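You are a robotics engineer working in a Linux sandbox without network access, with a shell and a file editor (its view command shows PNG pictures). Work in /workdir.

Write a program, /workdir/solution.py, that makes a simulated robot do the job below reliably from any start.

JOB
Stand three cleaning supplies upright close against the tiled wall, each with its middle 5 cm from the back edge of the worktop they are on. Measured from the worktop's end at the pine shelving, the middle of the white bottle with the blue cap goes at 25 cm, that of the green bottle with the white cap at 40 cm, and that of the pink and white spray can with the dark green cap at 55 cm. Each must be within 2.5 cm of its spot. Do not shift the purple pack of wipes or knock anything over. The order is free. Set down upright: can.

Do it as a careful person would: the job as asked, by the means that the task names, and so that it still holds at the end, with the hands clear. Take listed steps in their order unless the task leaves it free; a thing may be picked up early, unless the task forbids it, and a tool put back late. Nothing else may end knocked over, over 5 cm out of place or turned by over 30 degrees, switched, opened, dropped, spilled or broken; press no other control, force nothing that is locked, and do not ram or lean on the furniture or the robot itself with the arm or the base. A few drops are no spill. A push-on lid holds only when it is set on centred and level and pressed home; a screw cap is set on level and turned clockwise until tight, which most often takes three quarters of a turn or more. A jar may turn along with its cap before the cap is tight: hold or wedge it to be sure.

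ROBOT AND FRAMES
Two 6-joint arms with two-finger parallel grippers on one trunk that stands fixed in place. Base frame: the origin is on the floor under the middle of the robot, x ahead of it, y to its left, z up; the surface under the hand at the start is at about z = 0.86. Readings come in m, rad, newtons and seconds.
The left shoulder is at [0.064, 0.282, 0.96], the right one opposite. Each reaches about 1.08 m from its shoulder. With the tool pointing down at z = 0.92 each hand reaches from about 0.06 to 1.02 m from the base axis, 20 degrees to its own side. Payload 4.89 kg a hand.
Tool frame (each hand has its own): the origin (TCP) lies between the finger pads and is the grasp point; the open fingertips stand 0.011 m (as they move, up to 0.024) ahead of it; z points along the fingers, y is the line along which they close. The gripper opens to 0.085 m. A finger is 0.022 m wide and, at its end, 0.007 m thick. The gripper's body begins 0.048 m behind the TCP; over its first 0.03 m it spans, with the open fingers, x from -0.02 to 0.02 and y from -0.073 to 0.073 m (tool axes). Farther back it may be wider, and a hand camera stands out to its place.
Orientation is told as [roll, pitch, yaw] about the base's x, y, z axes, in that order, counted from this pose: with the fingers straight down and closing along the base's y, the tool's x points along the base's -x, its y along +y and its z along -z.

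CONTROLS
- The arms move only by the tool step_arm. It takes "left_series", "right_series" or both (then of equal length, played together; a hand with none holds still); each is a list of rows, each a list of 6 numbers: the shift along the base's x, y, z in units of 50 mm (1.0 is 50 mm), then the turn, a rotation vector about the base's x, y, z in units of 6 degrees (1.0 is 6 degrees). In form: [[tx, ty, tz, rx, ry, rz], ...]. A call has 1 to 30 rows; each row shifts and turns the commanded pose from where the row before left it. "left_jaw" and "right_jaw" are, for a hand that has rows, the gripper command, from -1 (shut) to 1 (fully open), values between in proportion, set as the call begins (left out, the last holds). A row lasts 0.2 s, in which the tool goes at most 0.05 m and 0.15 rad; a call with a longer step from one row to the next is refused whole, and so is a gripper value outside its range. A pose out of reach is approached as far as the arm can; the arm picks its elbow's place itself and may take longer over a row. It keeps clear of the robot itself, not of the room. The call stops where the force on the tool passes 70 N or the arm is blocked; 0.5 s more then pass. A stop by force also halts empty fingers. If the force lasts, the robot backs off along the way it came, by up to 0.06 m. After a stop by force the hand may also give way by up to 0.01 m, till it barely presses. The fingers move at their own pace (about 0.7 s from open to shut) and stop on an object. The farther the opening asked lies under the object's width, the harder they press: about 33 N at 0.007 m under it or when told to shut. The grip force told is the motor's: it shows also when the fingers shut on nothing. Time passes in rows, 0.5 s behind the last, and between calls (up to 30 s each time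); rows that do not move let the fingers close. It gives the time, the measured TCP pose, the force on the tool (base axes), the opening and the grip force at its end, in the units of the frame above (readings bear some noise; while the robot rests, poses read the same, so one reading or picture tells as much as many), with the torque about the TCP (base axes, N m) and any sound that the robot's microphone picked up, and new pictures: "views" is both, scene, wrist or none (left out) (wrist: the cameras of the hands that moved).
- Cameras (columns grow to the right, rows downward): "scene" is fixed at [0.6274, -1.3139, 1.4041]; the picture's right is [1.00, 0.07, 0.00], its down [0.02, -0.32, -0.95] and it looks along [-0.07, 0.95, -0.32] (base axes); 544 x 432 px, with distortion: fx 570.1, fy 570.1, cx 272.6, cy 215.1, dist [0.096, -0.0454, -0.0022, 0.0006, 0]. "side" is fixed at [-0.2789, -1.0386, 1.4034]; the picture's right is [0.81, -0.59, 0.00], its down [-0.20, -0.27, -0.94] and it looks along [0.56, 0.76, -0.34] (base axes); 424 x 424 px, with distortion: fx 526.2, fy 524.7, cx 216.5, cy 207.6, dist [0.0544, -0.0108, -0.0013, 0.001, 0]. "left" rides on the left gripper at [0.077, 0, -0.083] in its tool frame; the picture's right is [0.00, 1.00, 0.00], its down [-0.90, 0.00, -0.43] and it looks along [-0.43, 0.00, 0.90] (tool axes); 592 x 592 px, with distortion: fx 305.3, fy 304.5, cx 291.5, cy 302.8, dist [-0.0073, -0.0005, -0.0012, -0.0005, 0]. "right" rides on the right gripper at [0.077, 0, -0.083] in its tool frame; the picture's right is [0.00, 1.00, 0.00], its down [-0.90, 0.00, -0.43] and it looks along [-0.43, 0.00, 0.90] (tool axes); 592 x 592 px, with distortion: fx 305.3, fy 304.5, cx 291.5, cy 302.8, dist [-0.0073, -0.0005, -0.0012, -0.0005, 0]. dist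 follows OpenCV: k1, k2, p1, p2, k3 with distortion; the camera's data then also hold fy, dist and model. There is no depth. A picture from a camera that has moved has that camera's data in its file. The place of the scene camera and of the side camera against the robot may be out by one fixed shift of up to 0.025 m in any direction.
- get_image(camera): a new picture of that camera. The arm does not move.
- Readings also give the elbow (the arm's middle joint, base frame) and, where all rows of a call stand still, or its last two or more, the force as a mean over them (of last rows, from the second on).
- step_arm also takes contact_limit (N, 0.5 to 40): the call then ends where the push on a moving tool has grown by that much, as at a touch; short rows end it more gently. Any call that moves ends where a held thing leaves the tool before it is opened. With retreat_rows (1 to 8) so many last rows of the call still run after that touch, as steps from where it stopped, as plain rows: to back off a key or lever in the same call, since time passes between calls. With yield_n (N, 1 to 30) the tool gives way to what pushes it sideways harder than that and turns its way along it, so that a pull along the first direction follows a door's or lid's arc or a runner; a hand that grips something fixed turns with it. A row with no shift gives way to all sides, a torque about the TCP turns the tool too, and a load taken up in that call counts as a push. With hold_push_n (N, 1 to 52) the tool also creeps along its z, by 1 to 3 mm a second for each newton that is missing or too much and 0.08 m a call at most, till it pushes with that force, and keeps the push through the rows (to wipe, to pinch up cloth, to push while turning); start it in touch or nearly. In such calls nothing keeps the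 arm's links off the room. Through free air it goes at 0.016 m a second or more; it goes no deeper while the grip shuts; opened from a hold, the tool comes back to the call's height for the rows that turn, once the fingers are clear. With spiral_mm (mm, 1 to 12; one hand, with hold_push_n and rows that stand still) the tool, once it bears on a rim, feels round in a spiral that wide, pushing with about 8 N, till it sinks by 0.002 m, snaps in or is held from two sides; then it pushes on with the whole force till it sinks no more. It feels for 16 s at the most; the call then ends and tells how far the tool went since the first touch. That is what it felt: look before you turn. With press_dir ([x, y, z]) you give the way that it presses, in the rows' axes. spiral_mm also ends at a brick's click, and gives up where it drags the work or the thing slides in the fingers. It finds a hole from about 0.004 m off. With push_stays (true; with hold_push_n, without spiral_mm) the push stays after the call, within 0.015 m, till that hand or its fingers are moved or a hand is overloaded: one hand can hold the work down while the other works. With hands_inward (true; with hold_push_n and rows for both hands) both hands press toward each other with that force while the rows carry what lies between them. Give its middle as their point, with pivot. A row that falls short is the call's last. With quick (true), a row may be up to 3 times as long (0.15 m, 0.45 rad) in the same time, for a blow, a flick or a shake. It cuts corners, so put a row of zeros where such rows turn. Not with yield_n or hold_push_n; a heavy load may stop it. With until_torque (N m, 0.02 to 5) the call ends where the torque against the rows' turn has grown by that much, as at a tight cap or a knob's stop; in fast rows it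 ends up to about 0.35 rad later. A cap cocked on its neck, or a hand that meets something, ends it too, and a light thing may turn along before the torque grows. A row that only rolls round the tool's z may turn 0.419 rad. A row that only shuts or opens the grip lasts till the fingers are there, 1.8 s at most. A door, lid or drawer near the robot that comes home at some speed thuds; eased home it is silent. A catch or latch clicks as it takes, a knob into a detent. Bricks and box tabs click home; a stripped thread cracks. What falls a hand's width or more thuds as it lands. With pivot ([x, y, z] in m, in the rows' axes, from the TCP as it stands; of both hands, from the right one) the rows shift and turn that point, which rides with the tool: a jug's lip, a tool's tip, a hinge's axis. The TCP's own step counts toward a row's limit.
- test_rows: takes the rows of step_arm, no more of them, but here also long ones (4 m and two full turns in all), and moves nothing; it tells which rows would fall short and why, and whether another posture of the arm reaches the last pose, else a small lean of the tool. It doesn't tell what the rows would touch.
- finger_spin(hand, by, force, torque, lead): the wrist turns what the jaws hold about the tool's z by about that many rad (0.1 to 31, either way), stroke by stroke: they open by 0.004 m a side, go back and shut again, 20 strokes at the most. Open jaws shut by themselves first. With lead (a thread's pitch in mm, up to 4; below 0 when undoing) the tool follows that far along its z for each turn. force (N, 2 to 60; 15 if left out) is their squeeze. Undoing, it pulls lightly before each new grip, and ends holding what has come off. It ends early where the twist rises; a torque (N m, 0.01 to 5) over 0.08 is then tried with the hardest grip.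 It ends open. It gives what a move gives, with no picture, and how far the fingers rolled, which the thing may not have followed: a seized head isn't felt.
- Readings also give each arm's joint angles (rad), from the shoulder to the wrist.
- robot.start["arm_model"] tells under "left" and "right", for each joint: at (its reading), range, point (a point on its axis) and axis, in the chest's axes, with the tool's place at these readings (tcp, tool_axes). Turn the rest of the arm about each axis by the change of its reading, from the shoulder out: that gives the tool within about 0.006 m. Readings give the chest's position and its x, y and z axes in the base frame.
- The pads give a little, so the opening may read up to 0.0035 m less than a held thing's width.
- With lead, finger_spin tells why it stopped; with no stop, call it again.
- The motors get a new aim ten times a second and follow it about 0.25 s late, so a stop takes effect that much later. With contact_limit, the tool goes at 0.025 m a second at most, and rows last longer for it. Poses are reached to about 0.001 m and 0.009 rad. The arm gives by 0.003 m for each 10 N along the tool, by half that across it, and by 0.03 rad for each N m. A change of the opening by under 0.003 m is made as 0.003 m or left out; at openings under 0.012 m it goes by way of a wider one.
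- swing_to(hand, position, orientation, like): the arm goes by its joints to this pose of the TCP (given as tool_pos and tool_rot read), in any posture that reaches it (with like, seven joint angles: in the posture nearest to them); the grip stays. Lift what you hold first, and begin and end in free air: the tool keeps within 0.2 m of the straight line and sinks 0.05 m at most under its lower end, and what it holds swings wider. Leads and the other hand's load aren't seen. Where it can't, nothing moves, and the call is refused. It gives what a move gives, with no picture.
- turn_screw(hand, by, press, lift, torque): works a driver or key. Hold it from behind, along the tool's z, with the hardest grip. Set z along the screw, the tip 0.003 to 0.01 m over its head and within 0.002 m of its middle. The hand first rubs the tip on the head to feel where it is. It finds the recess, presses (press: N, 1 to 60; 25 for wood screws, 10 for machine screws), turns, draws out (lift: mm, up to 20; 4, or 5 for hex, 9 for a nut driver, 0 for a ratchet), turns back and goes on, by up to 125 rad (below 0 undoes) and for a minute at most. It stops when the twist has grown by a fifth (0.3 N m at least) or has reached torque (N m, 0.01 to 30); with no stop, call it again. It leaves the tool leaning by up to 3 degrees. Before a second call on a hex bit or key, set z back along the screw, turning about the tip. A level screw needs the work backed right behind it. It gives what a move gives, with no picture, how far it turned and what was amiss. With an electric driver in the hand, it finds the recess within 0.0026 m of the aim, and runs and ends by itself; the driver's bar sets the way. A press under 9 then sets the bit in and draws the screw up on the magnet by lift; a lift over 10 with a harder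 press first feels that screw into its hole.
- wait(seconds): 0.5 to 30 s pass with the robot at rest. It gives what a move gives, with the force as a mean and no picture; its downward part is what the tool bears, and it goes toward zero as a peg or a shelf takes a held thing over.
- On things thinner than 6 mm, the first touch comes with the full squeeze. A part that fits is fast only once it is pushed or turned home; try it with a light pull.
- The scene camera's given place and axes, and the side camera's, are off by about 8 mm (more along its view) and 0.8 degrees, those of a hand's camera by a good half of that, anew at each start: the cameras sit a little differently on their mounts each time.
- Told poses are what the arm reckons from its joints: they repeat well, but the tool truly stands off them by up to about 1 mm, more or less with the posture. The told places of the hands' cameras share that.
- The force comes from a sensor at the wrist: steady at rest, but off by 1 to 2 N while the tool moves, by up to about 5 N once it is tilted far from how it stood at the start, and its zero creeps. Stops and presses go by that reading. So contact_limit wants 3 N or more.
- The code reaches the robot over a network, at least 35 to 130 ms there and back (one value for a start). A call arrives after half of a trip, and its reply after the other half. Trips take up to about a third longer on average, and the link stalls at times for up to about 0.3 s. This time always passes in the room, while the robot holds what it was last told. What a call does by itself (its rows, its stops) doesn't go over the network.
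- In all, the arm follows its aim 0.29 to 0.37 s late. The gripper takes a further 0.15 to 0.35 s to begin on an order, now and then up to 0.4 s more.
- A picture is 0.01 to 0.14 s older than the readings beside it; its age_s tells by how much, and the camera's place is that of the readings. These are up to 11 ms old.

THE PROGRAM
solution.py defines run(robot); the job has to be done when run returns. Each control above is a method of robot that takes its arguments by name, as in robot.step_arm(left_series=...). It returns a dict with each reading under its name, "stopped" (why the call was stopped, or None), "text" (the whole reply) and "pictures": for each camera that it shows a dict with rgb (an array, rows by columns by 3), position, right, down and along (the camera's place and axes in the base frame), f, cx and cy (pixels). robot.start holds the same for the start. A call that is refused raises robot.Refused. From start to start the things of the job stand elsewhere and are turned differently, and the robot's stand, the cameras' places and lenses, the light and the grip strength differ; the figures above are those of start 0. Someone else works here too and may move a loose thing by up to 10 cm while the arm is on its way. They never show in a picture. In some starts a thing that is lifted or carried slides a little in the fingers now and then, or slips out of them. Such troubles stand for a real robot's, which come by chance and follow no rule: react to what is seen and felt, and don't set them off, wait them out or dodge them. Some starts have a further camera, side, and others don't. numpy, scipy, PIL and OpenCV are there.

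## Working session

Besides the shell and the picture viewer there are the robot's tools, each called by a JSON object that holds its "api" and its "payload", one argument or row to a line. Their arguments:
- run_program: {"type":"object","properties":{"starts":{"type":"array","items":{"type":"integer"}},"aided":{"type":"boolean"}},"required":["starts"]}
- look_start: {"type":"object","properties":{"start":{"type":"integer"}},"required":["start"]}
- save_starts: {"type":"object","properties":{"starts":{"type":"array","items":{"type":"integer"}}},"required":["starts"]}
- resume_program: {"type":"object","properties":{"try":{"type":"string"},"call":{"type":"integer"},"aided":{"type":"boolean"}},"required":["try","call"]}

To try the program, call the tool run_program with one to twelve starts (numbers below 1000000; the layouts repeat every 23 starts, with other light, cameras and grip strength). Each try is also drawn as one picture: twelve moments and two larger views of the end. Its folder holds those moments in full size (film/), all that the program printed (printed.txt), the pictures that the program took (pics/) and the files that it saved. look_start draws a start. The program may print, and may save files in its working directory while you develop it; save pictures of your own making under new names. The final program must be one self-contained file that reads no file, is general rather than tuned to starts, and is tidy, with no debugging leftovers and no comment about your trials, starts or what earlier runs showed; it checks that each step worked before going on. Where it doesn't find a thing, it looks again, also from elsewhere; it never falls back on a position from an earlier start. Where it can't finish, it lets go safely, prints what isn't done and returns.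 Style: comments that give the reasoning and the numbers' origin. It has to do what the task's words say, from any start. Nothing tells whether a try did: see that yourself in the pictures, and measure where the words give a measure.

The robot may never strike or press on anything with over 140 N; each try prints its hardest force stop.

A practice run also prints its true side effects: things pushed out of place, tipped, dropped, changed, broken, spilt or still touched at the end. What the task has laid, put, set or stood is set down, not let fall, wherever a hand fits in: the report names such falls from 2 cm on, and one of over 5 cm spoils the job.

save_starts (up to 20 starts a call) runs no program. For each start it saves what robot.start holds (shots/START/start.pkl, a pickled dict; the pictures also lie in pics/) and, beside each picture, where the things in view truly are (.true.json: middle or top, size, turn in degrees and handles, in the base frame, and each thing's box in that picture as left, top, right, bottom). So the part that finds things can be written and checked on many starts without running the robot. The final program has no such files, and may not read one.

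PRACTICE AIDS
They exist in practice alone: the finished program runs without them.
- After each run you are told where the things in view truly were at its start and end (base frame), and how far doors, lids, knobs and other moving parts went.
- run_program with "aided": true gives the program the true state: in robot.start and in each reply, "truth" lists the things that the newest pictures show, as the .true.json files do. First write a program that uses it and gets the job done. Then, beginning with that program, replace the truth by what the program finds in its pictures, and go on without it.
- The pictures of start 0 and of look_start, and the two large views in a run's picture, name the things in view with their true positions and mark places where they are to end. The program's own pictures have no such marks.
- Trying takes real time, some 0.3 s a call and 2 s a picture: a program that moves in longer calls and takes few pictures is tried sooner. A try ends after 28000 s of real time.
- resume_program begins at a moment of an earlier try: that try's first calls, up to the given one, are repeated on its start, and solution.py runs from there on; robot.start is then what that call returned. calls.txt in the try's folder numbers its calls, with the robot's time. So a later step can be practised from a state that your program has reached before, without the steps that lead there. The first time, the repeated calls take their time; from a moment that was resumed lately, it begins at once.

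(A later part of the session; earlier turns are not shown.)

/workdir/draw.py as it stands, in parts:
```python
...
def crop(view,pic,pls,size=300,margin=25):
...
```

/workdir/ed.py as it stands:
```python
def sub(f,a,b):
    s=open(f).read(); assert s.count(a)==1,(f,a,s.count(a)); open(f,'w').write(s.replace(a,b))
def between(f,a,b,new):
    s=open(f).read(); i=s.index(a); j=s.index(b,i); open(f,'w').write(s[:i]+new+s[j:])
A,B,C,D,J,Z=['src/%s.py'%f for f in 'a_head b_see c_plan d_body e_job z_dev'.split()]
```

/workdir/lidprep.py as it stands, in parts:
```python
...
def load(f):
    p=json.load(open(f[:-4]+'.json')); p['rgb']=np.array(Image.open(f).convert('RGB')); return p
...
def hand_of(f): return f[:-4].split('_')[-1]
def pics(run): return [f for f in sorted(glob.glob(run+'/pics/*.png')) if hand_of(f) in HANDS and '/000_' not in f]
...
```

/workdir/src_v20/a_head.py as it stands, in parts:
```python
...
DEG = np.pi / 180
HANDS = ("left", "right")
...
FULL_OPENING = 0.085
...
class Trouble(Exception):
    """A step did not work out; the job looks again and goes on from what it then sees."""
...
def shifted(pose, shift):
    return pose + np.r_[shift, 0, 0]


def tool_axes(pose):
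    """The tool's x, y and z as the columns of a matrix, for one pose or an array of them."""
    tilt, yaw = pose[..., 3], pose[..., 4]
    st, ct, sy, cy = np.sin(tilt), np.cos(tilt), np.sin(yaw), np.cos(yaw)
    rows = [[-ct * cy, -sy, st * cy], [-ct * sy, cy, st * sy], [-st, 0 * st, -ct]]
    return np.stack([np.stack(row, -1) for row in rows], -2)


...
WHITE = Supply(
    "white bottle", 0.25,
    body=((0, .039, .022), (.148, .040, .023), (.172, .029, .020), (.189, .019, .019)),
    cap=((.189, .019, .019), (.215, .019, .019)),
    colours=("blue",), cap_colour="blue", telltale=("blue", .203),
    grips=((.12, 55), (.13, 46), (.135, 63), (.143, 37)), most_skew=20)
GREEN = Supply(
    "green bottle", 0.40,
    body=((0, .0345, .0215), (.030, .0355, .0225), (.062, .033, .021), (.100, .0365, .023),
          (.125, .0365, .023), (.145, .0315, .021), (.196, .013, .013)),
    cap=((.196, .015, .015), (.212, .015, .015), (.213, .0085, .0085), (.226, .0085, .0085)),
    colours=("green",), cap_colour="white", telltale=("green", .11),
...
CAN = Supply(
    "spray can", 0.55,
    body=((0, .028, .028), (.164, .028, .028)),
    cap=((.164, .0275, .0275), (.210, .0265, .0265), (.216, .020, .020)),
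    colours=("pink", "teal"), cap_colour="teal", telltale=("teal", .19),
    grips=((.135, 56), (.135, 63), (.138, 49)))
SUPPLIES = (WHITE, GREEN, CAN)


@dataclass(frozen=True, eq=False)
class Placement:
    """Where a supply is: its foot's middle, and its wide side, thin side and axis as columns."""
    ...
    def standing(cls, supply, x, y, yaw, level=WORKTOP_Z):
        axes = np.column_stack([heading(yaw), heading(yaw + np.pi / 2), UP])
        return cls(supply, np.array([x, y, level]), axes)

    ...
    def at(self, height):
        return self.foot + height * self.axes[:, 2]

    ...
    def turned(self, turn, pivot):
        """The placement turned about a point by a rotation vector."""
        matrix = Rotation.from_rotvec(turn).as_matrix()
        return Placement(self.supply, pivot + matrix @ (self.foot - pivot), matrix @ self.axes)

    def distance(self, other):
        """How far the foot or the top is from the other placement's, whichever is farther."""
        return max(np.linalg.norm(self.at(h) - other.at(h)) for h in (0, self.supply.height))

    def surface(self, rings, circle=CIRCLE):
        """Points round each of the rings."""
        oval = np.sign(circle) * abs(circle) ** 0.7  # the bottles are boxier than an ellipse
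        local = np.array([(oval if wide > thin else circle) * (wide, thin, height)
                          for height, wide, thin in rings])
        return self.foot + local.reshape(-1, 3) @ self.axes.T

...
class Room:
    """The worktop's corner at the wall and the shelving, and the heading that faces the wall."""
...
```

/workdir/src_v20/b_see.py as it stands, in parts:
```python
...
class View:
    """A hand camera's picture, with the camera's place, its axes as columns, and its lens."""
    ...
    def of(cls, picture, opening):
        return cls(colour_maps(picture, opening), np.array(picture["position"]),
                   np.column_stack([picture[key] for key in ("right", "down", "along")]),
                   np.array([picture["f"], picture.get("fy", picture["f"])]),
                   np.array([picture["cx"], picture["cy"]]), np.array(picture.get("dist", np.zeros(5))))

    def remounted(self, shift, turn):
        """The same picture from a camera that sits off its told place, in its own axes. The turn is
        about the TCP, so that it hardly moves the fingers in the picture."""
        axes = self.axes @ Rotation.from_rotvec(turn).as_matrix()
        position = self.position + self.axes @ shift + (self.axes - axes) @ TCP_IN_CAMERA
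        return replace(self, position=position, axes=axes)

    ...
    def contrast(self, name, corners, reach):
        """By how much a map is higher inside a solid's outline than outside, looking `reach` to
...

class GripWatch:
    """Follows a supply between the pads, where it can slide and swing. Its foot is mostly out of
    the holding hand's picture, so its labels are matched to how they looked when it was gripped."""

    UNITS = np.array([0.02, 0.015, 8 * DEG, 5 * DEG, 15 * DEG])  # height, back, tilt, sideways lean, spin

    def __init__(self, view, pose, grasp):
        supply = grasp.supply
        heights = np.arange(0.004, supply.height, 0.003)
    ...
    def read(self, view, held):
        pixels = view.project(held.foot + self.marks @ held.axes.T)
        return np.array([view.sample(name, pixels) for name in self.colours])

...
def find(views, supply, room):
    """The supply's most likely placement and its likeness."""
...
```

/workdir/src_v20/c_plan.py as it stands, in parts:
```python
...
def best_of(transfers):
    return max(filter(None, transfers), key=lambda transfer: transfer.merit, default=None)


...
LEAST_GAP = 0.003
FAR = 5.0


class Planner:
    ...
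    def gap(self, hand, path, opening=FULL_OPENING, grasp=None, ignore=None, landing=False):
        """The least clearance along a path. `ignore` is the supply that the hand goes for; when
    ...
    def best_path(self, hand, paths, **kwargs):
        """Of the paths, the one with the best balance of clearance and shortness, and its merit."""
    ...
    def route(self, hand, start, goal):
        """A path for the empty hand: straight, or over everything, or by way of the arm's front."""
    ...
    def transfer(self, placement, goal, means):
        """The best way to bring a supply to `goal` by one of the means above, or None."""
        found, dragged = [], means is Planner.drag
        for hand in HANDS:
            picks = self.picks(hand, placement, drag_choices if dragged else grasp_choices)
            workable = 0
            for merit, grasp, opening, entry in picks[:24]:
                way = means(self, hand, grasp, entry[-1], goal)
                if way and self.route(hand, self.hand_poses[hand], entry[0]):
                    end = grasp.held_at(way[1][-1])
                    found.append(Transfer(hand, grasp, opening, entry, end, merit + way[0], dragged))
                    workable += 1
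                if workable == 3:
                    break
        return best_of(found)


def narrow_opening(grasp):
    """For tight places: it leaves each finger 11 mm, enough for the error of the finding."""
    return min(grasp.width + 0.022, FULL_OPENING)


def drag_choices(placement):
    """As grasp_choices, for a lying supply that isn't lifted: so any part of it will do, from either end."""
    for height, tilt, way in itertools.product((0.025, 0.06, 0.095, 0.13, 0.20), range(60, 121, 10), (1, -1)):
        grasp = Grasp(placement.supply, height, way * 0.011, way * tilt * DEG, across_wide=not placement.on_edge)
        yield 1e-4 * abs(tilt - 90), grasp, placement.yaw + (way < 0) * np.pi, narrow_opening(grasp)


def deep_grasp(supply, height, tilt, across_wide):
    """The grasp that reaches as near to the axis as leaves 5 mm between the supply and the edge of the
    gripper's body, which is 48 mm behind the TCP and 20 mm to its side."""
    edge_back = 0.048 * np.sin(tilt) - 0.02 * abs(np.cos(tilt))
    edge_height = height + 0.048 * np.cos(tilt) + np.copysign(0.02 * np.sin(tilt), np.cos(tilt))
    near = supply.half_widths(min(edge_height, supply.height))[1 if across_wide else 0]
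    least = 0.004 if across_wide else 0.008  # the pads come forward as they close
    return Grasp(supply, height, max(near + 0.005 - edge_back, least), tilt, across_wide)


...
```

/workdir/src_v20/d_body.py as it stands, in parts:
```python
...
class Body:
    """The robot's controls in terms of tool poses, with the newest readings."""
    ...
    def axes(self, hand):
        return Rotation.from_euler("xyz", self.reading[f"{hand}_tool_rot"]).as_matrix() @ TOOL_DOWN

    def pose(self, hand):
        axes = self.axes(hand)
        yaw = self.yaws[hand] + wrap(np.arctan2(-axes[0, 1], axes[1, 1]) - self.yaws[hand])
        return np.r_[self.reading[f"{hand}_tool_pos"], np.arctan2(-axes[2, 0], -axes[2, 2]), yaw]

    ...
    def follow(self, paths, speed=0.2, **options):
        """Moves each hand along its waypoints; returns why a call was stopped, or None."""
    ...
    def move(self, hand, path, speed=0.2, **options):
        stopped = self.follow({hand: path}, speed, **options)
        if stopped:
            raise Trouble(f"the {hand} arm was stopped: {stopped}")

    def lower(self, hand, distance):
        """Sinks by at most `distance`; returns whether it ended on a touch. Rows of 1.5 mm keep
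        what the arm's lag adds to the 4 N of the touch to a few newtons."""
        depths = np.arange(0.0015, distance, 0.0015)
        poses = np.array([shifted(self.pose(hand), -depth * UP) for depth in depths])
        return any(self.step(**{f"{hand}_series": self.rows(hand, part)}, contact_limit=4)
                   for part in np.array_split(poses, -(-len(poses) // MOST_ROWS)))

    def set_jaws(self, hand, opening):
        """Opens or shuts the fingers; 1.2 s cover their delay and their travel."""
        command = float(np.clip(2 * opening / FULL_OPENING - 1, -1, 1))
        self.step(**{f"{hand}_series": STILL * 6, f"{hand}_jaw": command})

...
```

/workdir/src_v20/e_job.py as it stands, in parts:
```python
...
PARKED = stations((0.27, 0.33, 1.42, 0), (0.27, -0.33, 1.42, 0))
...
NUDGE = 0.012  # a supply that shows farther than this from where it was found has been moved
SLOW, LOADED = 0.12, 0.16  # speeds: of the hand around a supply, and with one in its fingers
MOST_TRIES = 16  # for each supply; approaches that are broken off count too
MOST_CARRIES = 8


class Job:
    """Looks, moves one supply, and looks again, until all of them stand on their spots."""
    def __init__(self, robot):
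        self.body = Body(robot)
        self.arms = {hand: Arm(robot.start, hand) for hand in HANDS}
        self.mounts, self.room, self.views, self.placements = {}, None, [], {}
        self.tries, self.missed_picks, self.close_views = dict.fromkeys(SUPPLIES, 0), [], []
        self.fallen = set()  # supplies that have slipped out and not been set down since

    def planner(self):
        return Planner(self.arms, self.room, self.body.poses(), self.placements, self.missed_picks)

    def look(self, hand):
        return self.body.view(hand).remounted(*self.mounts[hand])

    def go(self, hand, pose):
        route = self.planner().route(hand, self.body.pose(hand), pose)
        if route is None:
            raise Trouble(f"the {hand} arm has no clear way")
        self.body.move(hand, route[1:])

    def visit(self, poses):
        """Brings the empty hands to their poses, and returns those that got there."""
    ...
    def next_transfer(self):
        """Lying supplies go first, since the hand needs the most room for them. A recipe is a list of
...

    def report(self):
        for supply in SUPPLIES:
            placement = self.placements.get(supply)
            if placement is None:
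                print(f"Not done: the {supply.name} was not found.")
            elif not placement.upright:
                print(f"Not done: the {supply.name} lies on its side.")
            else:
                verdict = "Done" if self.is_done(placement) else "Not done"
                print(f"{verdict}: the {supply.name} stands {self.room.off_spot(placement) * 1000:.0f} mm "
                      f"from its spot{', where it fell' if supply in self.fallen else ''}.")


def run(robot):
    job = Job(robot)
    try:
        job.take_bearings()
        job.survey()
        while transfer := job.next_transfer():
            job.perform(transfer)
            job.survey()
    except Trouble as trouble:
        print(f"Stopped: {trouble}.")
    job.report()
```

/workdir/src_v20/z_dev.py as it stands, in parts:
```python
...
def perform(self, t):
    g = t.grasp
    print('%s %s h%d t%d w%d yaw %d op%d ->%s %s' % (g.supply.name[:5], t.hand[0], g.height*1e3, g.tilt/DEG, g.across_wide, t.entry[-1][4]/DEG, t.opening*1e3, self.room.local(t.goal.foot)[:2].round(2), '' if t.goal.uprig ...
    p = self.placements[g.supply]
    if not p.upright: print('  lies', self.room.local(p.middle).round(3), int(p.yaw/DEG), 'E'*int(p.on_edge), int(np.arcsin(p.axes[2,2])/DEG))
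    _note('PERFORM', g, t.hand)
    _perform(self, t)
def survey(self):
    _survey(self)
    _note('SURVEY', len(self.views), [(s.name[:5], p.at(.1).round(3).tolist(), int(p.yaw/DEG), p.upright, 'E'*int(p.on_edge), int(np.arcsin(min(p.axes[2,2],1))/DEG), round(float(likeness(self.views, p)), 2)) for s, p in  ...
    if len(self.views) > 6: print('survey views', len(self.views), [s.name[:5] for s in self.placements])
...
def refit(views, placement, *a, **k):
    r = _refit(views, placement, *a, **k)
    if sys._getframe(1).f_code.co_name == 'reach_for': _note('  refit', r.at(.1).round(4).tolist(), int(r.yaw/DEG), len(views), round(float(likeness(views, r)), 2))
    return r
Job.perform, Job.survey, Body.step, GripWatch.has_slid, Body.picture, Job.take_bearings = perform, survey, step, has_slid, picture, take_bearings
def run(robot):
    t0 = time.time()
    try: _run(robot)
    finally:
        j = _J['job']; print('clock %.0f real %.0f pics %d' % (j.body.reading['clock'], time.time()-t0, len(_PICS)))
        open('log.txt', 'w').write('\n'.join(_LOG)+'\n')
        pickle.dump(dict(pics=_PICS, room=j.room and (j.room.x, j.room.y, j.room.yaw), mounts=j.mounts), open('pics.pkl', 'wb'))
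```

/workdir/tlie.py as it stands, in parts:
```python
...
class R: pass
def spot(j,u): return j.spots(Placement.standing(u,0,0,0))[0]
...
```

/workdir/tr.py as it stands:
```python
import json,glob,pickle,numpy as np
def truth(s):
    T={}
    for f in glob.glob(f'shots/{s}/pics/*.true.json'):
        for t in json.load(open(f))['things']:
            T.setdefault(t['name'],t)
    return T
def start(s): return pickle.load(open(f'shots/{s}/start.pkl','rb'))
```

```bash
cd /workdir && cat > tlid.py <<'E'
import sys; sys.path.insert(0,'/workdir')
from lidprep import *
LID=((.204,.019,.019),(.215,.019,.019))
def lid(b,angle):
    hinge=b.at(LID[0][0])-np.sign(angle)*LID[0][1]*b.axes[:,1]
    return b.turned(angle*b.axes[:,0],hinge).surface(LID)
ANG=np.arange(-150,151,5)*DEG
def scores(views,b,reach=.004):
    return np.array([sum(v.contrast('blue',lid(b,a),reach) for v in views)/len(views) for a in ANG])
def views_of(run,fs):
    m,room,p=pickle.load(open(run+'/prep.pkl','rb'))
    return [View.of(load(f),.085).remounted(*m[hand_of(f)]) for f in fs],Room(*room),Placement(WHITE,*p)
def show(tag,vs,b):
    s=scores(vs,b); i=s.argmax()
    print(tag,'angle %4.0f score %.2f shut %.2f  best>=15: %.2f'%(ANG[i]/DEG,s[i],s[30],s[abs(ANG)>14*DEG].max()),flush=True)
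if __name__=='__main__':
    for f in sorted(glob.glob('runs/*/prep.pkl')):
        run=os.path.dirname(f); vs,room,b=views_of(run,pics(run)[-4:]); show(run,vs,b)
    run='runs/020_start1017'; P=lambda *n:[f'{run}/pics/{k}.png' for k in n]
    for sv,close in [(P('119_left','120_right','123_left','124_right'),P('129_left','131_left')),(P('225_left','226_right','229_left','230_right'),P('234_left','236_left')),
       (P('257_left','258_right','261_left','262_right'),P('267_left','269_left')),(P('293_left','294_right','298_left','299_right'),P('303_left','305_left'))]:
        vs,room,_=views_of(run,sv); b,sc=find(vs,WHITE,room); show('survey %.2f yaw %d'%(sc,b.yaw/DEG),vs,b)
        for v in views_of(run,close)[0]:
            c=refit(vs+[v],b,reaches=(.005,.002)); show('   close %s'%((c.foot-b.foot)*1e3).round(1),[v],c)
E
python3 tlid.py
```

```text
runs/018_start190 angle    0 score 0.35 shut 0.35  best>=15: 0.13
runs/018_start191 angle    0 score 0.30 shut 0.30  best>=15: 0.13
runs/018_start192 angle    0 score 0.29 shut 0.29  best>=15: 0.13
runs/018_start194 angle    0 score 0.31 shut 0.31  best>=15: 0.13
runs/018_start195 angle    0 score 0.41 shut 0.41  best>=15: 0.19
runs/018_start196 angle    0 score 0.26 shut 0.26  best>=15: 0.11
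runs/018_start197 angle    0 score 0.33 shut 0.33  best>=15: 0.13
runs/018_start199 angle    0 score 0.38 shut 0.38  best>=15: 0.15
runs/019_start200 angle    0 score 0.23 shut 0.23  best>=15: 0.10
runs/019_start202 angle    0 score 0.23 shut 0.23  best>=15: 0.09
runs/019_start204 angle    0 score 0.30 shut 0.30  best>=15: 0.13
runs/019_start205 angle    0 score 0.29 shut 0.29  best>=15: 0.15
runs/019_start206 angle    0 score 0.36 shut 0.36  best>=15: 0.16
runs/019_start207 angle    0 score 0.20 shut 0.20  best>=15: 0.06
runs/019_start209 angle    0 score 0.35 shut 0.35  best>=15: 0.13
runs/019_start210 angle    0 score 0.34 shut 0.34  best>=15: 0.17
runs/019_start212 angle    0 score 0.23 shut 0.23  best>=15: 0.09
runs/019_start216 angle    0 score 0.29 shut 0.29  best>=15: 0.13
runs/019_start219 angle    0 score 0.15 shut 0.15  best>=15: 0.06
runs/019_start220 angle    0 score 0.31 shut 0.31  best>=15: 0.14
runs/020_start1003 angle    0 score 0.24 shut 0.24  best>=15: 0.09
runs/020_start1017 angle  -10 score 0.30 shut 0.26  best>=15: 0.27
runs/020_start12345 angle    0 score 0.24 shut 0.24  best>=15: 0.10
runs/020_start2026 angle    0 score 0.29 shut 0.29  best>=15: 0.13
runs/020_start210 angle    0 score 0.33 shut 0.33  best>=15: 0.17
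runs/020_start3001 angle    0 score 0.32 shut 0.32  best>=15: 0.13
runs/020_start31415 angle    0 score 0.33 shut 0.33  best>=15: 0.13
runs/020_start4242 angle    0 score 0.33 shut 0.33  best>=15: 0.14
runs/020_start5150 angle    0 score 0.36 shut 0.36  best>=15: 0.15
runs/020_start65444 angle    0 score 0.21 shut 0.21  best>=15: 0.08
runs/020_start7777 angle    0 score 0.22 shut 0.22  best>=15: 0.14
runs/020_start99994 angle    0 score 0.33 shut 0.33  best>=15: 0.15
survey 0.62 yaw -2 angle    0 score 0.18 shut 0.18  best>=15: 0.14
   close [ 0.  -0.2  0. ] angle    0 score 0.58 shut 0.58  best>=15: 0.30
   close [ 0.  -0.4  0. ] angle    0 score 0.47 shut 0.47  best>=15: 0.11
survey 0.58 yaw -4 angle  -25 score 0.17 shut 0.09  best>=15: 0.17
   close [ 0.1 -0.1  0. ] angle  -35 score 0.55 shut 0.15  best>=15: 0.55
   close [ 0.1 -0.1  0. ] angle  -35 score 0.58 shut 0.00  best>=15: 0.58
survey 0.49 yaw 1 angle  -30 score 0.27 shut 0.20  best>=15: 0.27
   close [1.1 0.  0. ] angle  -30 score 0.50 shut 0.22  best>=15: 0.50
   close [ 0.3 -0.   0. ] angle  -30 score 0.45 shut 0.05  best>=15: 0.45
survey 0.41 yaw 8 angle  -10 score 0.29 shut 0.26  best>=15: 0.26
   close [-0.7 -0.4  0. ] angle  -15 score 0.52 shut 0.33  best>=15: 0.52
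   close [ 0.1 -0.5  0. ] angle  -20 score 0.63 shut 0.07  best>=15: 0.63
```

```bash
cd /workdir && python3 - <<'E'
from ed import *
sub(A,'''SUPPLIES = (WHITE, GREEN, CAN)
''','''SUPPLIES = (WHITE, GREEN, CAN)
LID = ((.204, .019, .019), (.215, .019, .019))  # rings of the flip lid, the top of the white bottle's cap
''')
sub(A,'''    def distance(self, other):
        """How far the foot''','''    def with_lid(self, angle):
        """The white bottle turned as its lid is when that stands open by `angle`. The hinge is at the
        lid's rim, on the one thin side or the other as the angle's sign tells."""
        height, _, radius = LID[0]
        return self.turned(angle * self.axes[:, 0], self.at(height) - np.sign(angle) * radius * self.axes[:, 1])

    def distance(self, other):
        """How far the foot''')
sub(B,'''class GripWatch:''','''def lid_angle(views, bottle):
    """How far the white bottle's lid stands open. In doubt it is shut."""
    def score(angle):
        corners = bottle.with_lid(angle).surface(LID)
        return np.mean([view.contrast("blue", corners, 0.004) for view in views]) - 0.02 * abs(angle)

    return max(np.arange(-150, 151, 5) * DEG, key=score)


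class GripWatch:''')
sub(C,'''        return best_of(found)


def narrow_opening''','''        return best_of(found)

    def lid_press(self, bottle, angle):
        """The best hand to shut the white bottle's lid with, and its path, or None."""
        found = []
        for hand in HANDS:
            paths = [lid_path(bottle, angle, tilt * DEG, self.room.yaw + yaw * DEG)
                     for tilt in (35, 45, 55) for yaw in (0, -20, 20, -40, 40)]
            path, merit = self.best_path(hand, paths, ignore=WHITE)
            if path and self.route(hand, self.hand_poses[hand], path[0]):
                found.append((merit, hand, path))
        return max(found, key=lambda way: way[0])[1:] if found else None


def lid_path(bottle, angle, tilt, yaw):
    """From well over the white bottle's open lid, round its hinge and down to just over the shut lid.
    The fingertips bear 8 mm off the lid's middle: that helps their lever, and is well over the foot."""
    lids = [bottle.with_lid(turn) for turn in np.sign(angle) * np.linspace(abs(angle) + 30 * DEG, 10 * DEG, 5)]
    points = [lid.at(WHITE.height) + np.sign(angle) * 0.008 * lid.axes[:, 1] for lid in lids]
    poses = [np.r_[point, tilt, yaw] for point in [bottle.at(WHITE.height + 0.06), *points]]
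    return [shifted(pose, -tool_axes(pose) @ FINGERTIPS) for pose in poses]


def narrow_opening''')
sub(C,'''FAR = 5.0
''','''FAR = 5.0
FINGERTIPS = np.array([0.009, 0, 0.022])  # the lowest edge of the shut fingers of a tilted tool, in its frame
''')
sub(D,'''    def lower(self, hand, distance):
        """Sinks by at most `distance`; returns whether it ended on a touch. Rows of 1.5 mm keep
        what the arm's lag adds to the 4 N of the touch to a few newtons."""''','''    def lower(self, hand, distance, force=4):
        """Sinks by at most `distance`; returns whether it ended on a touch of that force. Rows of
        1.5 mm keep what the arm's lag adds to it to a few newtons."""''')
sub(D,'contact_limit=4)','contact_limit=force)')
sub(J,'''MOST_CARRIES = 8
''','''MOST_CARRIES = 8
LID_FORCES = (15, 28, 40)  # tried in turn; a lid is told to take up to 40 N
''')
sub(J,'''    def report(self):
''','''    def open_lid(self):
        """How far the standing white bottle's lid is open. It can pop when the bottle slips."""
        bottle = self.placements.get(WHITE)
        return lid_angle(self.views, bottle) if bottle and bottle.upright else 0

    def shut_lid(self, force):
        """Presses the lid home with shut fingertips, after a close look and before another one."""
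        found = self.placements[WHITE]
        if (press := self.planner().lid_press(found, self.open_lid())) is None:
            return
        hand, (over, *_) = press
        try:
            self.go(hand, over)
            view = self.look(hand)
            if found.distance(refit([view], found, freedoms=2)) > NUDGE:
                raise Trouble("the bottle is not where it was")
            bottle = refit([*self.views, view], found, reaches=(0.005, 0.002))
            # Opened farther, it would have to be pushed sideways, and 0.7 N up there tip the bottle.
            if 0 < abs(angle := lid_angle([view], bottle)) < 75 * DEG:
                _, start, *arc = lid_path(bottle, angle, *over[3:])
                self.body.set_jaws(hand, 0)
                self.body.move(hand, [np.r_[start[:2], over[2:]], start], SLOW, contact_limit=4)
                self.body.follow({hand: arc}, 0.01, contact_limit=4)
                self.body.lower(hand, 0.025, force)
        except Trouble as trouble:
            print(f"The white bottle's lid needs another try: {trouble}.")
        self.body.follow({hand: [np.r_[self.body.pose(hand)[:2], over[2:]], over]}, SLOW)
        self.body.set_jaws(hand, FULL_OPENING)
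        self.close_views = [self.look(hand)]
        self.visit({hand: PARKED[hand]})

    def advance(self):
        """Does the next thing that is left to do; returns False when there is none that can be done."""
        if transfer := self.next_transfer():
            self.perform(transfer)
        elif self.open_lid() and self.lid_forces:
            self.shut_lid(self.lid_forces.pop(0))
        else:
            return False
        return True

    def report(self):
''')
sub(J,'''        self.fallen = set()  # supplies that have slipped out and not been set down since
''','''        self.fallen = set()  # supplies that have slipped out and not been set down since
        self.lid_forces = list(LID_FORCES)
''')
sub(J,'''if supply in self.fallen else ''}.")
''','''if supply in self.fallen else ''}.")
        if self.open_lid():
            print("Not done: the white bottle's lid stands open.")
''')
sub(J,'''        while transfer := job.next_transfer():
            job.perform(transfer)
            job.survey()''','''        while job.advance():
            job.survey()''')
E
sed -n 1,40p tlie.py; grep -n "arm_model" -r src/z_dev.py *.py | grep -v "^solution" | head; ls shots | tr '\n' ' '
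```

```text
"""offline: can a supply that lies at a random place be brought to its spot?  tlie.py first last"""
import sys,time
src=''.join(open('src/%s.py'%f).read() for f in 'a_head b_see c_plan d_body e_job'.split())
src=src.replace("        return min(AMPLE_GAP, *gaps)","        self.last=np.round(gaps,3)\n        return min(AMPLE_GAP, *gaps)").replace("            return min(room.min(), -0.001)","            self.last=('reach',room.min().round(3),room.argmin(),len(room),np.abs(np.diff(angles, axis=0)).max(initial=0).round(2))\n            return min(room.min(), -0.001)")
exec(src)
np.set_printoptions(linewidth=200,suppress=True,legacy='1.25')
from tr import *; from ds import true_placement
class R: pass
def spot(j,u): return j.spots(Placement.standing(u,0,0,0))[0]
def case(k):
    rng=np.random.default_rng(abs(k)); s=int(rng.integers(23))
    if k==-1: s=0
    if k==-9: s=9
    if k==-116: s=1
    if k==-119: s=4
    T=truth(s); w=T['kitchen unit worktop']['top']; r=R(); r.start=start(s)
    j=Job(r); j.room=Room(w[0]+.4,w[1]+.65,0); j.placements={u:true_placement(globals(),u,T) for u in SUPPLIES}
    j.body.poses=lambda:dict(PARKED); j.wipes=np.array(T['pack of floor wipes']['centre'])
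    if k==-9: return j,GREEN,s
    if k==-116:
        j.placements[GREEN]=Placement.lying(GREEN,.774,.19,-14*DEG); return j,GREEN,s
    if k==-119:
        j.placements[GREEN]=Placement.standing(GREEN,1.003,-.054,-77*DEG); j.placements[WHITE]=Placement.lying(WHITE,.917,-.074,-42*DEG); return j,WHITE,s
    if k==-1:
        j.placements[GREEN]=spot(j,GREEN); j.placements[WHITE]=Placement.lying(WHITE,.787,-.045,-121*DEG); return j,WHITE,s
    u=SUPPLIES[rng.integers(3)]
    for v in SUPPLIES:
        if rng.random()<.5 or not j.placements[v].upright: j.placements[v]=spot(j,v)
    while True:
        p=Placement.lying(u,*j.room.point(rng.uniform(.06,.75),rng.uniform(.12,.72))[:2],rng.uniform(-np.pi,np.pi)); sp=p.spheres(); loc=with_radii(j.room.local(sp[:,:3]),sp[:,3])
        if min(sphere_gap(sp,j.placements[v].spheres()) for v in SUPPLIES if v is not u)>0 and min(box_gap(loc,*b) for b in Planner.SOLIDS)>0: break
    j.placements[u]=p; return j,u,s
def case2(k):
    if k<1000: return case(k)
    for n in range(1000):
        j,u,s=case((k-1000)*1000+n)
        d,a,_=j.room.local(j.placements[u].middle)
        if d<.33 and .2<a<.58: return j,u,s
def stub(j):
    def bare(views,placement,leaving):
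0 1 10 11 12 13 14 15 16 17 18 19 2 20 21 22 23 24 25 26 27 28 29 3 30 31 32 33 34 35 36 37 38 39 4 5 6 7 8 9 
```

```bash
cd /workdir && python3 - <<'E'
from ed import *
between(J,'    def shut_lid(self, force):','    def advance(self):','''    def press_lid(self, hand, over, force):
        """From the pose over the white bottle, aims anew from a picture and presses the lid home."""
        found, view = self.placements[WHITE], self.look(hand)
        if found.distance(refit([view], found, freedoms=2)) > NUDGE:
            raise Trouble("the bottle is not where it was")
        bottle = refit([*self.views, view], found, reaches=(0.005, 0.002))
        angle = lid_angle([view], bottle)
        if abs(angle) > 75 * DEG:  # it would have to be pushed sideways, where 0.7 N tip the bottle
            raise Trouble("it stands too far open to be pressed down")
        if angle:
            _, start, *arc = lid_path(bottle, angle, *over[3:])
            self.body.set_jaws(hand, 0)
            self.body.move(hand, [np.r_[start[:2], over[2:]], start], SLOW, contact_limit=4)
            self.body.follow({hand: arc}, 0.01, contact_limit=4)
            self.body.lower(hand, 0.025, force)

    def shut_lid(self, force):
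        """However that goes, the hand takes a close look for the next survey, and ends open and parked."""
        hand, over = self.planner().lid_stand(self.placements[WHITE], self.open_lid()) or (None, None)
        if hand and self.visit({hand: over}):
            try:
                self.press_lid(hand, over, force)
            except Trouble as trouble:
                print(f"The white bottle's lid was not pressed: {trouble}.")
            self.body.follow({hand: [np.r_[self.body.pose(hand)[:2], over[2:]], over]}, SLOW)
            self.body.set_jaws(hand, FULL_OPENING)
            self.close_views = [self.look(hand)]
        self.visit(PARKED)

''')
between(C,'    def lid_press(self','def lid_path','''    def lid_stand(self, bottle, angle):
        """The best hand to shut the white bottle's lid with and its pose over the lid, or (None, None)."""
        found = [(-np.inf, None, None)]
        for hand in HANDS:
            paths = [lid_path(bottle, angle, tilt * DEG, self.room.yaw + yaw * DEG)
                     for tilt in (35, 45, 55) for yaw in (0, -20, 20, -40, 40)]
            path, merit = self.best_path(hand, paths, ignore=WHITE)
            if path and self.route(hand, self.hand_poses[hand], path[0]):
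                found.append((merit, hand, path[0]))
        return max(found, key=lambda stand: stand[0])[1:]


''')
sub(J,' or (None, None)\n','\n')
E
cat > tpress.py <<'E'
import sys; sys.argv=['x','k']
exec(open('tlie.py').read())
for s in range(23):
    T=truth(s); w=T['kitchen unit worktop']['top']; r=R(); r.start=start(s)
    j=Job(r); j.room=Room(w[0]+.4,w[1]+.65,0); j.placements={u:spot(j,u) for u in SUPPLIES}
    j.body.poses=lambda:dict(PARKED); out=[]
    for yaw,a in ((0,35),(40,-35),(-40,70)):
        b=Placement.standing(WHITE,*j.placements[WHITE].foot[:2],yaw*DEG); p=j.planner()
        h,o=p.lid_stand(b,a*DEG)
        out.append(h and '%s t%d y%d g%.3f'%(h,round(o[3]/DEG),round(o[4]/DEG),p.gap(h,lid_path(b,a*DEG,*o[3:]),ignore=WHITE)))
    print(s,'x%.2f y%.2f'%(j.room.x,j.room.y),out,flush=True)
E
python3 tpress.py
```

```text
0 x0.99 y0.40 ['left t45 y20 g0.025', 'left t45 y20 g0.025', 'left t55 y20 g0.025']
1 x0.99 y0.40 ['left t45 y20 g0.025', 'left t45 y20 g0.025', 'left t55 y20 g0.025']
2 x0.99 y0.40 ['left t45 y20 g0.025', 'left t45 y20 g0.025', 'left t55 y20 g0.025']
3 x0.99 y0.45 ['left t35 y0 g0.025', 'left t35 y0 g0.025', 'left t35 y0 g0.025']
4 x1.04 y0.35 ['left t55 y20 g0.017', 'left t55 y20 g0.017', 'left t55 y20 g0.017']
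5 x0.99 y0.45 ['left t35 y0 g0.025', 'left t35 y0 g0.025', 'left t35 y0 g0.025']
6 x0.99 y0.40 ['left t45 y20 g0.025', 'left t45 y20 g0.025', 'left t55 y20 g0.025']
7 x0.99 y0.40 ['left t45 y20 g0.025', 'left t45 y20 g0.025', 'left t55 y20 g0.025']
8 x1.04 y0.35 ['left t55 y20 g0.017', 'left t55 y20 g0.017', 'left t55 y20 g0.017']
9 x1.04 y0.35 ['left t55 y20 g0.017', 'left t55 y20 g0.017', 'left t55 y20 g0.017']
10 x0.99 y0.40 ['left t45 y20 g0.025', 'left t45 y20 g0.025', 'left t55 y20 g0.025']
11 x0.99 y0.40 ['left t45 y20 g0.025', 'left t45 y20 g0.025', 'left t55 y20 g0.025']
12 x1.04 y0.45 ['left t45 y0 g0.025', 'left t45 y0 g0.025', 'left t45 y0 g0.025']
13 x0.99 y0.60 ['left t35 y0 g0.025', 'left t35 y0 g0.025', 'left t35 y0 g0.025']
14 x0.99 y0.35 ['right t55 y20 g0.025', 'left t55 y20 g0.025', 'right t55 y20 g0.025']
15 x0.99 y0.35 ['right t55 y20 g0.025', 'left t55 y20 g0.025', 'right t55 y20 g0.025']
16 x1.04 y0.45 ['left t45 y0 g0.025', 'left t45 y0 g0.025', 'left t45 y0 g0.025']
17 x0.99 y0.35 ['right t55 y20 g0.025', 'left t55 y20 g0.025', 'right t55 y20 g0.025']
18 x1.04 y0.35 ['left t55 y20 g0.017', 'left t55 y20 g0.017', 'left t55 y20 g0.017']
19 x0.99 y0.40 ['left t45 y20 g0.025', 'left t45 y20 g0.025', 'left t55 y20 g0.025']
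20 x0.99 y0.45 ['left t35 y0 g0.025', 'left t35 y0 g0.025', 'left t35 y0 g0.025']
21 x0.99 y0.35 ['right t55 y20 g0.025', 'left t55 y20 g0.025', 'right t55 y20 g0.025']
22 x0.99 y0.45 ['left t35 y0 g0.025', 'left t35 y0 g0.025', 'left t35 y0 g0.025']
```

```bash
cd /workdir && python3 - <<'E'
import pickle
s=pickle.load(open('shots/5/start.pkl','rb'))
print([k for k in s])
z=open('src/z_dev.py').read()
if '_ARM_MODEL' not in z:
    import json, numpy as np
    am=json.loads(json.dumps(s['arm_model'],default=lambda a:np.asarray(a).tolist()))
    z=z.replace("def run(robot):\n    t0 = time.time()\n","_ARM_MODEL = %r\n"%am+'''_lid_angle = lid_angle
def lid_angle(views, bottle):
    a = _lid_angle(views, bottle)
    if a or len(views) == 1: print('  lid %d from %d views' % (round(a/DEG), len(views)))
    return a
_lower = Body.lower
def lower(self, hand, distance, force=4):
    z = self.pose(hand)[2]; r = _lower(self, hand, distance, force)
    if force > 4: print('  press', force, r, 'z %.4f -> %.4f' % (z, self.pose(hand)[2]), self.reading['text'][:900], [k for k in self.reading])
    return r
Body.lower = lower
def run(robot):
    robot.start.setdefault('arm_model', _ARM_MODEL)
    t0 = time.time()
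''')
    open('src/z_dev.py','w').write(z)
E
sh build.sh dev
```

```text
['stopped', 'text', 'clock', 'left_tool_pos', 'left_tool_rot', 'left_ft_force', 'left_wrist_torque', 'left_gripper_width', 'left_gripper_force', 'left_joint angles', 'left_elbow', 'right_tool_pos', 'right_tool_rot', 'right_ft_force', 'right_wrist_torque', 'right_gripper_width', 'right_gripper_force', 'right_joint angles', 'right_elbow', 'chest position', 'chest axes', 'pictures', 'arm_model']
1574 solution.py
```

{"api": "resume_program", "payload": {
  "try": "020_start1017",
  "call": 285
}}

```text
start 1017: the program ran to its end; ended at 746 s after 45 calls; force stops 0; side effects: none; picture: runs/021_start1017/film.png
truly, at the start (base frame, m): cream cleaner middle [0.463, 0.246, 0.963], turned 0.0 degrees; kitchen unit worktop top [0.591, -0.203, 0.86], turned -90.0 degrees; washing-up liquid middle [0.293, 0.178, 0.972], turned 0.0 degrees; air freshener can middle [0.228, -0.119, 0.957], turned 71.0 degrees; pack of floor wipes middle [0.337, -0.414, 0.886], turned -171.0 degrees; cream cleaner flip lid middle [0.463, 0.246, 1.07], turned to -0.0 degrees (shut 0.0, open 150.0); wooden scrubbing brush middle [0.54, 0.28, 0.907], turned 0.0 degrees; steel scourer middle [0.64, -0.23, 0.877]; sponge middle [0.53, -0.17, 0.876]; vinegar bowl middle [0.55, -0.34, 0.894], turned 0.0 degrees; water jug middle [0.78, -0.34, 0.965], turned -160.0 degrees; water mister button middle [0.734, 0.371, 0.981], slid to -0.0 (shut 0.0, open 0.004); water mister cap middle [0.734, 0.371, 0.978], turned -70.0 degrees; vinegar mister cap middle [0.703, 0.42, 0.978], turned -70.0 degrees; towel roll middle [0.616, 0.53, 1.051]; soap mister cap middle [0.75, 0.428, 0.978], turned -70.0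 degrees
truly, at the end (base frame, m): cream cleaner middle [0.937, 0.193, 0.963], turned 1.0 degrees; kitchen unit worktop top [0.591, -0.203, 0.86], turned -90.0 degrees; washing-up liquid middle [0.939, 0.044, 0.972], turned -179.0 degrees; air freshener can middle [0.937, -0.106, 0.957], turned 43.0 degrees; pack of floor wipes middle [0.337, -0.414, 0.886], turned -171.0 degrees; sesame jar middle [0.582, 0.568, 1.544], turned -90.0 degrees; sign slider middle [0.592, 0.573, 1.278], slid to 0.0 (shut 0.0, open 0.058)
truly, parts that move: cream cleaner flip lid turns from 0 (shut) to 150 (open) degrees: -0 at the start, -0 to 35.5 on the way, 5.2 at the end; water mister button slides from 0 (shut) to 4 (open) mm: -0 at the start, -0 to -0 on the way, -0 at the end; sign slider slides from 0 (shut) to 58 (open) mm: 0 at the start, 0 to 0 on the way, 0 at the end; sesame jar lid turns from 0 (shut) to 150 (open) degrees: -0 at the start, -0 to -0 on the way, -0 at the end; vinegar mister button slides from 0 (shut) to 4 (open) mm: -0 at the start, -0 to -0 on the way, -0 at the end; soap mister button slides from 0 (shut) to 4 (open) mm: -0 at the start, -0 to -0 on the way, -0 at the end
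room 1.002 0.441 -0.5
  lid -10 from 4 views
  lid -10 from 4 views
  lid -15 from 1 views
  stop t=711 stopped in row 9 (left hand): the force on the tool changed by as much
  press 15 True z 1.1030 -> 1.1029 clock: 711.3
left_tool_pos: [0.9331, 0.1885, 1.1029]
left_tool_rot: [0.011, -0.625, -0.014]
left_ft_force: [1.0, 0.0, 2.7]
left_wrist_torque: [0.02, -0.06, -0.06]
left_gripper_width: 0.0
left_gripper_force: 33.7
left_joint angles: [0.131, 0.731, 0.0, 0.929, 2.281, 1.649, 0.096]
left_elbow: [0.3411, 0.376, 1.2758]
right_tool_pos: [0.2703, -0.3296, 1.4201]
right_tool_rot: [-0.005, 0.002, 0.002]
right_ft_force: [0.3, 0.2, -0.1]
right_wrist_torque: [-0.04, 0.07, 0.03]
right_gripper_width: 0.0853
right_gripper_force: 0.2
right_joint angles: [-0.211, -0.377, 0.0, 1.047, 0.67, 1.576, -0.213]
right_elbow: [-0.0918, -0.3801, 1.355]
left joints allow a turn about the tool's z of: [3.142, -2.967]
chest position: [-0.0001, -0.0, 0.96]
chest axes: [[1.0, 0.0, 0.0001], [0.0, 1.0, 0.0], [-0.0001, 0.0, 1.0]]
stopped in row 9 (left hand): the force on the tool changed by as much as was asked; the command ['stopped', 'text', 'clock', 'left_tool_pos', 'left_tool_rot', 'left_ft_force', 'left_wrist_torque', 'left_gripper_width', 'left_gripper_force', 'left_joint angles', 'left_elbow', 'right_tool_pos', 'right_tool_rot', 'right_ft_force', 'right_wrist_torque', 'right_gripper_width', 'right_gripper_force', 'right_joint angles', 'right_elbow', "left joints allow a turn about the tool's z of", 'chest position', 'chest axes', 'stopped in row 9 (left hand)', 'pictures']
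Done: the white bottle stands 13 mm from its spot.
Done: the green bottle stands 11 mm from its spot.
Done: the spray can stands 10 mm from its spot.
clock 746 real 134 pics 18
```

```bash
cd /workdir && cut -c1-330 runs/021_start1017/log.txt | sed -n 1,70p; ls runs/021_start1017/pics | grep png | tr '\n' ' '; python3 - <<'E'
import pickle
print(pickle.load(open('/workdir/runs/020_start1017/prep.pkl','rb'))[:2])
E
```

```text
  step l t=642.2 [0.27, 0.33, 1.51, -0.002, 0.001] w 0.0847 F [0.7, 0.1, -0.6] {} 
  step l t=644.7 [0.36, 0.2, 1.37, -0.004, 0.001] w 0.0847 F [0.0, 0.5, 0.2] {} 
  picture 0 left
  picture 1 right
  step l t=647.8 [0.4, 0.15, 1.42, 0.44, -0.002] w 0.0847 F [0.0, 0.5, -0.6] {} 
  picture 2 left
  picture 3 right
  step l t=654.6 [0.27, 0.33, 1.42, 0.002, -0.002] w 0.0847 F [0.1, -0.2, -0.6] {} 
  picture 4 left
  picture 5 right
  step l t=663.5 [0.576, 0.215, 1.26, 0.382, 0.003] w 0.0847 F [-0.4, 0.0, 0.1] {} 
  step r t=666.9 [0.573, -0.174, 1.26, 0.384, 0.002] w 0.0853 F [0.5, -1.6, -1.3] {} 
  picture 6 left
  picture 7 right
ROOM Room(x=np.float64(1.0019359363184368), y=np.float64(0.4409749816364386), yaw=np.float64(-0.008072206914703563)) {'left': (array([ 0.00039118, -0.0020094 , -0.00238968]), array([0.00082924, 0.0010761 , 0.0004434 ])), 'right': (array([-0.00269007, -0.00082539, -0.00531448]), array([ 0.00366486, -0.00571279, -0.0076021 ]))}
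  step l t=675.9 [0.58, 0.214, 1.26, 0.382, -0.005] w 0.0847 F [-0.2, -0.1, -0.3] {} 
  step r t=677.4 [0.577, -0.175, 1.26, 0.384, 0.003] w 0.0853 F [0.5, -1.8, -0.9] {} 
  picture 8 left
  picture 9 right
  step l t=680.5 [0.36, 0.201, 1.37, 0.005, -0.003] w 0.0847 F [0.8, 0.6, -0.5] {} 
  step r t=683.3 [0.359, -0.25, 1.37, 0.001, 0.002] w 0.0853 F [0.3, 0.7, 0.1] {} 
  picture 10 left
  picture 11 right
  step l t=689.2 [0.27, 0.329, 1.421, 0.002, -0.004] w 0.0847 F [0.6, 0.4, -0.3] {} 
  step r t=691.4 [0.271, -0.33, 1.42, -0.002, 0.002] w 0.0853 F [0.0, 0.4, -0.2] {} 
SURVEY 4 [('white', [0.938, 0.194, 0.96], 5, np.True_, '', 90, 0.45), ('green', [0.938, 0.045, 0.96], -1, np.True_, '', 90, 0.38), ('spray', [0.937, -0.106, 0.96], 0, np.True_, '', 90, 0.47)]
  step l t=697.5 [0.934, 0.195, 1.158, 0.607, 0.001] w 0.0847 F [-0.6, -0.1, -0.9] {} 
  picture 12 left
  step l t=700.5 [0.934, 0.195, 1.158, 0.609, 0.0] w 0.0 F [-0.8, -0.2, -0.6] {'left_jaw': -1.0} 
  step l t=703.9 [0.931, 0.202, 1.114, 0.609, -0.008] w 0.0 F [-0.4, 0.2, 0.3] {'contact_limit': 4} 
  step l t=708.8 [0.934, 0.189, 1.103, 0.609, -0.009] w 0.0 F [0.8, 0.1, 1.4] {'contact_limit': 4} 
  step l t=711.3 [0.933, 0.188, 1.103, 0.625, -0.008] w 0.0 F [1.0, 0.0, 2.7] {'contact_limit': 15} stopped in row 9 (left hand): the force on the tool changed by as much as was asked; the commanded pose now lies on the row's line, as far along as the tool got
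  step l t=713.9 [0.934, 0.195, 1.156, 0.6, -0.008] w 0.0 F [-0.4, -0.1, -0.5] {} 
  step l t=716.8 [0.934, 0.194, 1.157, 0.6, -0.008] w 0.0853 F [-0.5, -0.2, -0.4] {'left_jaw': 1.0} 
  picture 13 left
  step l t=723.0 [0.27, 0.33, 1.42, -0.002, -0.005] w 0.0853 F [0.4, 0.2, -0.8] {} 
  step r t=724.8 [0.27, -0.33, 1.42, -0.002, 0.002] w 0.0853 F [0.3, 0.2, -0.1] {} 
  step l t=728.1 [0.58, 0.214, 1.26, 0.382, 0.002] w 0.0853 F [0.3, 0.4, 0.0] {} 
  step r t=731.5 [0.577, -0.176, 1.26, 0.38, 0.001] w 0.0853 F [0.0, -1.9, -1.1] {} 
  picture 14 left
  picture 15 right
  step l t=734.6 [0.36, 0.2, 1.37, 0.003, 0.002] w 0.0853 F [0.7, 0.6, -0.3] {} 
  step r t=737.4 [0.36, -0.25, 1.37, 0.003, -0.009] w 0.0853 F [0.6, 0.0, -0.1] {} 
  picture 16 left
  picture 17 right
  step l t=743.7 [0.271, 0.33, 1.419, -0.003, 0.002] w 0.0853 F [0.2, -0.1, -0.6] {} 
  step r t=745.9 [0.27, -0.33, 1.42, 0.003, -0.0] w 0.0853 F [0.5, 0.4, 0.0] {} 
SURVEY 5 [('white', [0.938, 0.194, 0.96], 5, np.True_, '', 90, 0.49), ('green', [0.938, 0.044, 0.96], -1, np.True_, '', 90, 0.36), ('spray', [0.938, -0.106, 0.96], 0, np.True_, '', 90, 0.47)]
333_left.png 334_right.png 336_left.png 337_right.png 339_left.png 340_right.png 343_left.png 344_right.png 348_left.png 349_right.png 352_left.png 353_right.png 357_left.png 365_left.png 370_left.png 371_right.png 374_left.png 375_right.png ({'left': (array([ 0.00046772, -0.0014743 , -0.00208153]), array([0.00017467, 0.00070178, 0.00025337])), 'right': (array([-0.00191219, -0.00135278, -0.00651914]), array([ 0.00237197, -0.0062849 , -0.00821163]))}, (np.float64(0.9910545862948531), np.float64(0.4455601977810801), np.float64(-5.8361739502985166e-05)))
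```

```bash
cd /workdir && python3 - <<'E'
from PIL import Image, ImageDraw
fs=['020_start1017/pics/003_left','020_start1017/pics/004_right','020_start1017/pics/009_left','020_start1017/pics/010_right',
'021_start1017/pics/333_left','021_start1017/pics/334_right','021_start1017/pics/343_left','021_start1017/pics/344_right']
M=Image.new('RGB',(1760,1320))
for i,f in enumerate(fs):
    im=Image.open('runs/'+f+'.png').convert('RGB').resize((440,440)); ImageDraw.Draw(im).text((4,4),f,fill=(255,0,0)); M.paste(im,((i%4)*440,(i//4)*440))
for i,f in enumerate(['021_start1017/pics/357_left','021_start1017/pics/365_left']):
    im=Image.open('runs/'+f+'.png').convert('RGB'); M.paste(im.resize((440,440)),(i*880,880)); M.paste(im.crop((232,190,352,310)).resize((440,440),Image.BICUBIC),(i*880+440,880))
M.save('/tmp/m4.png')
E
```

```text
(no output)
```

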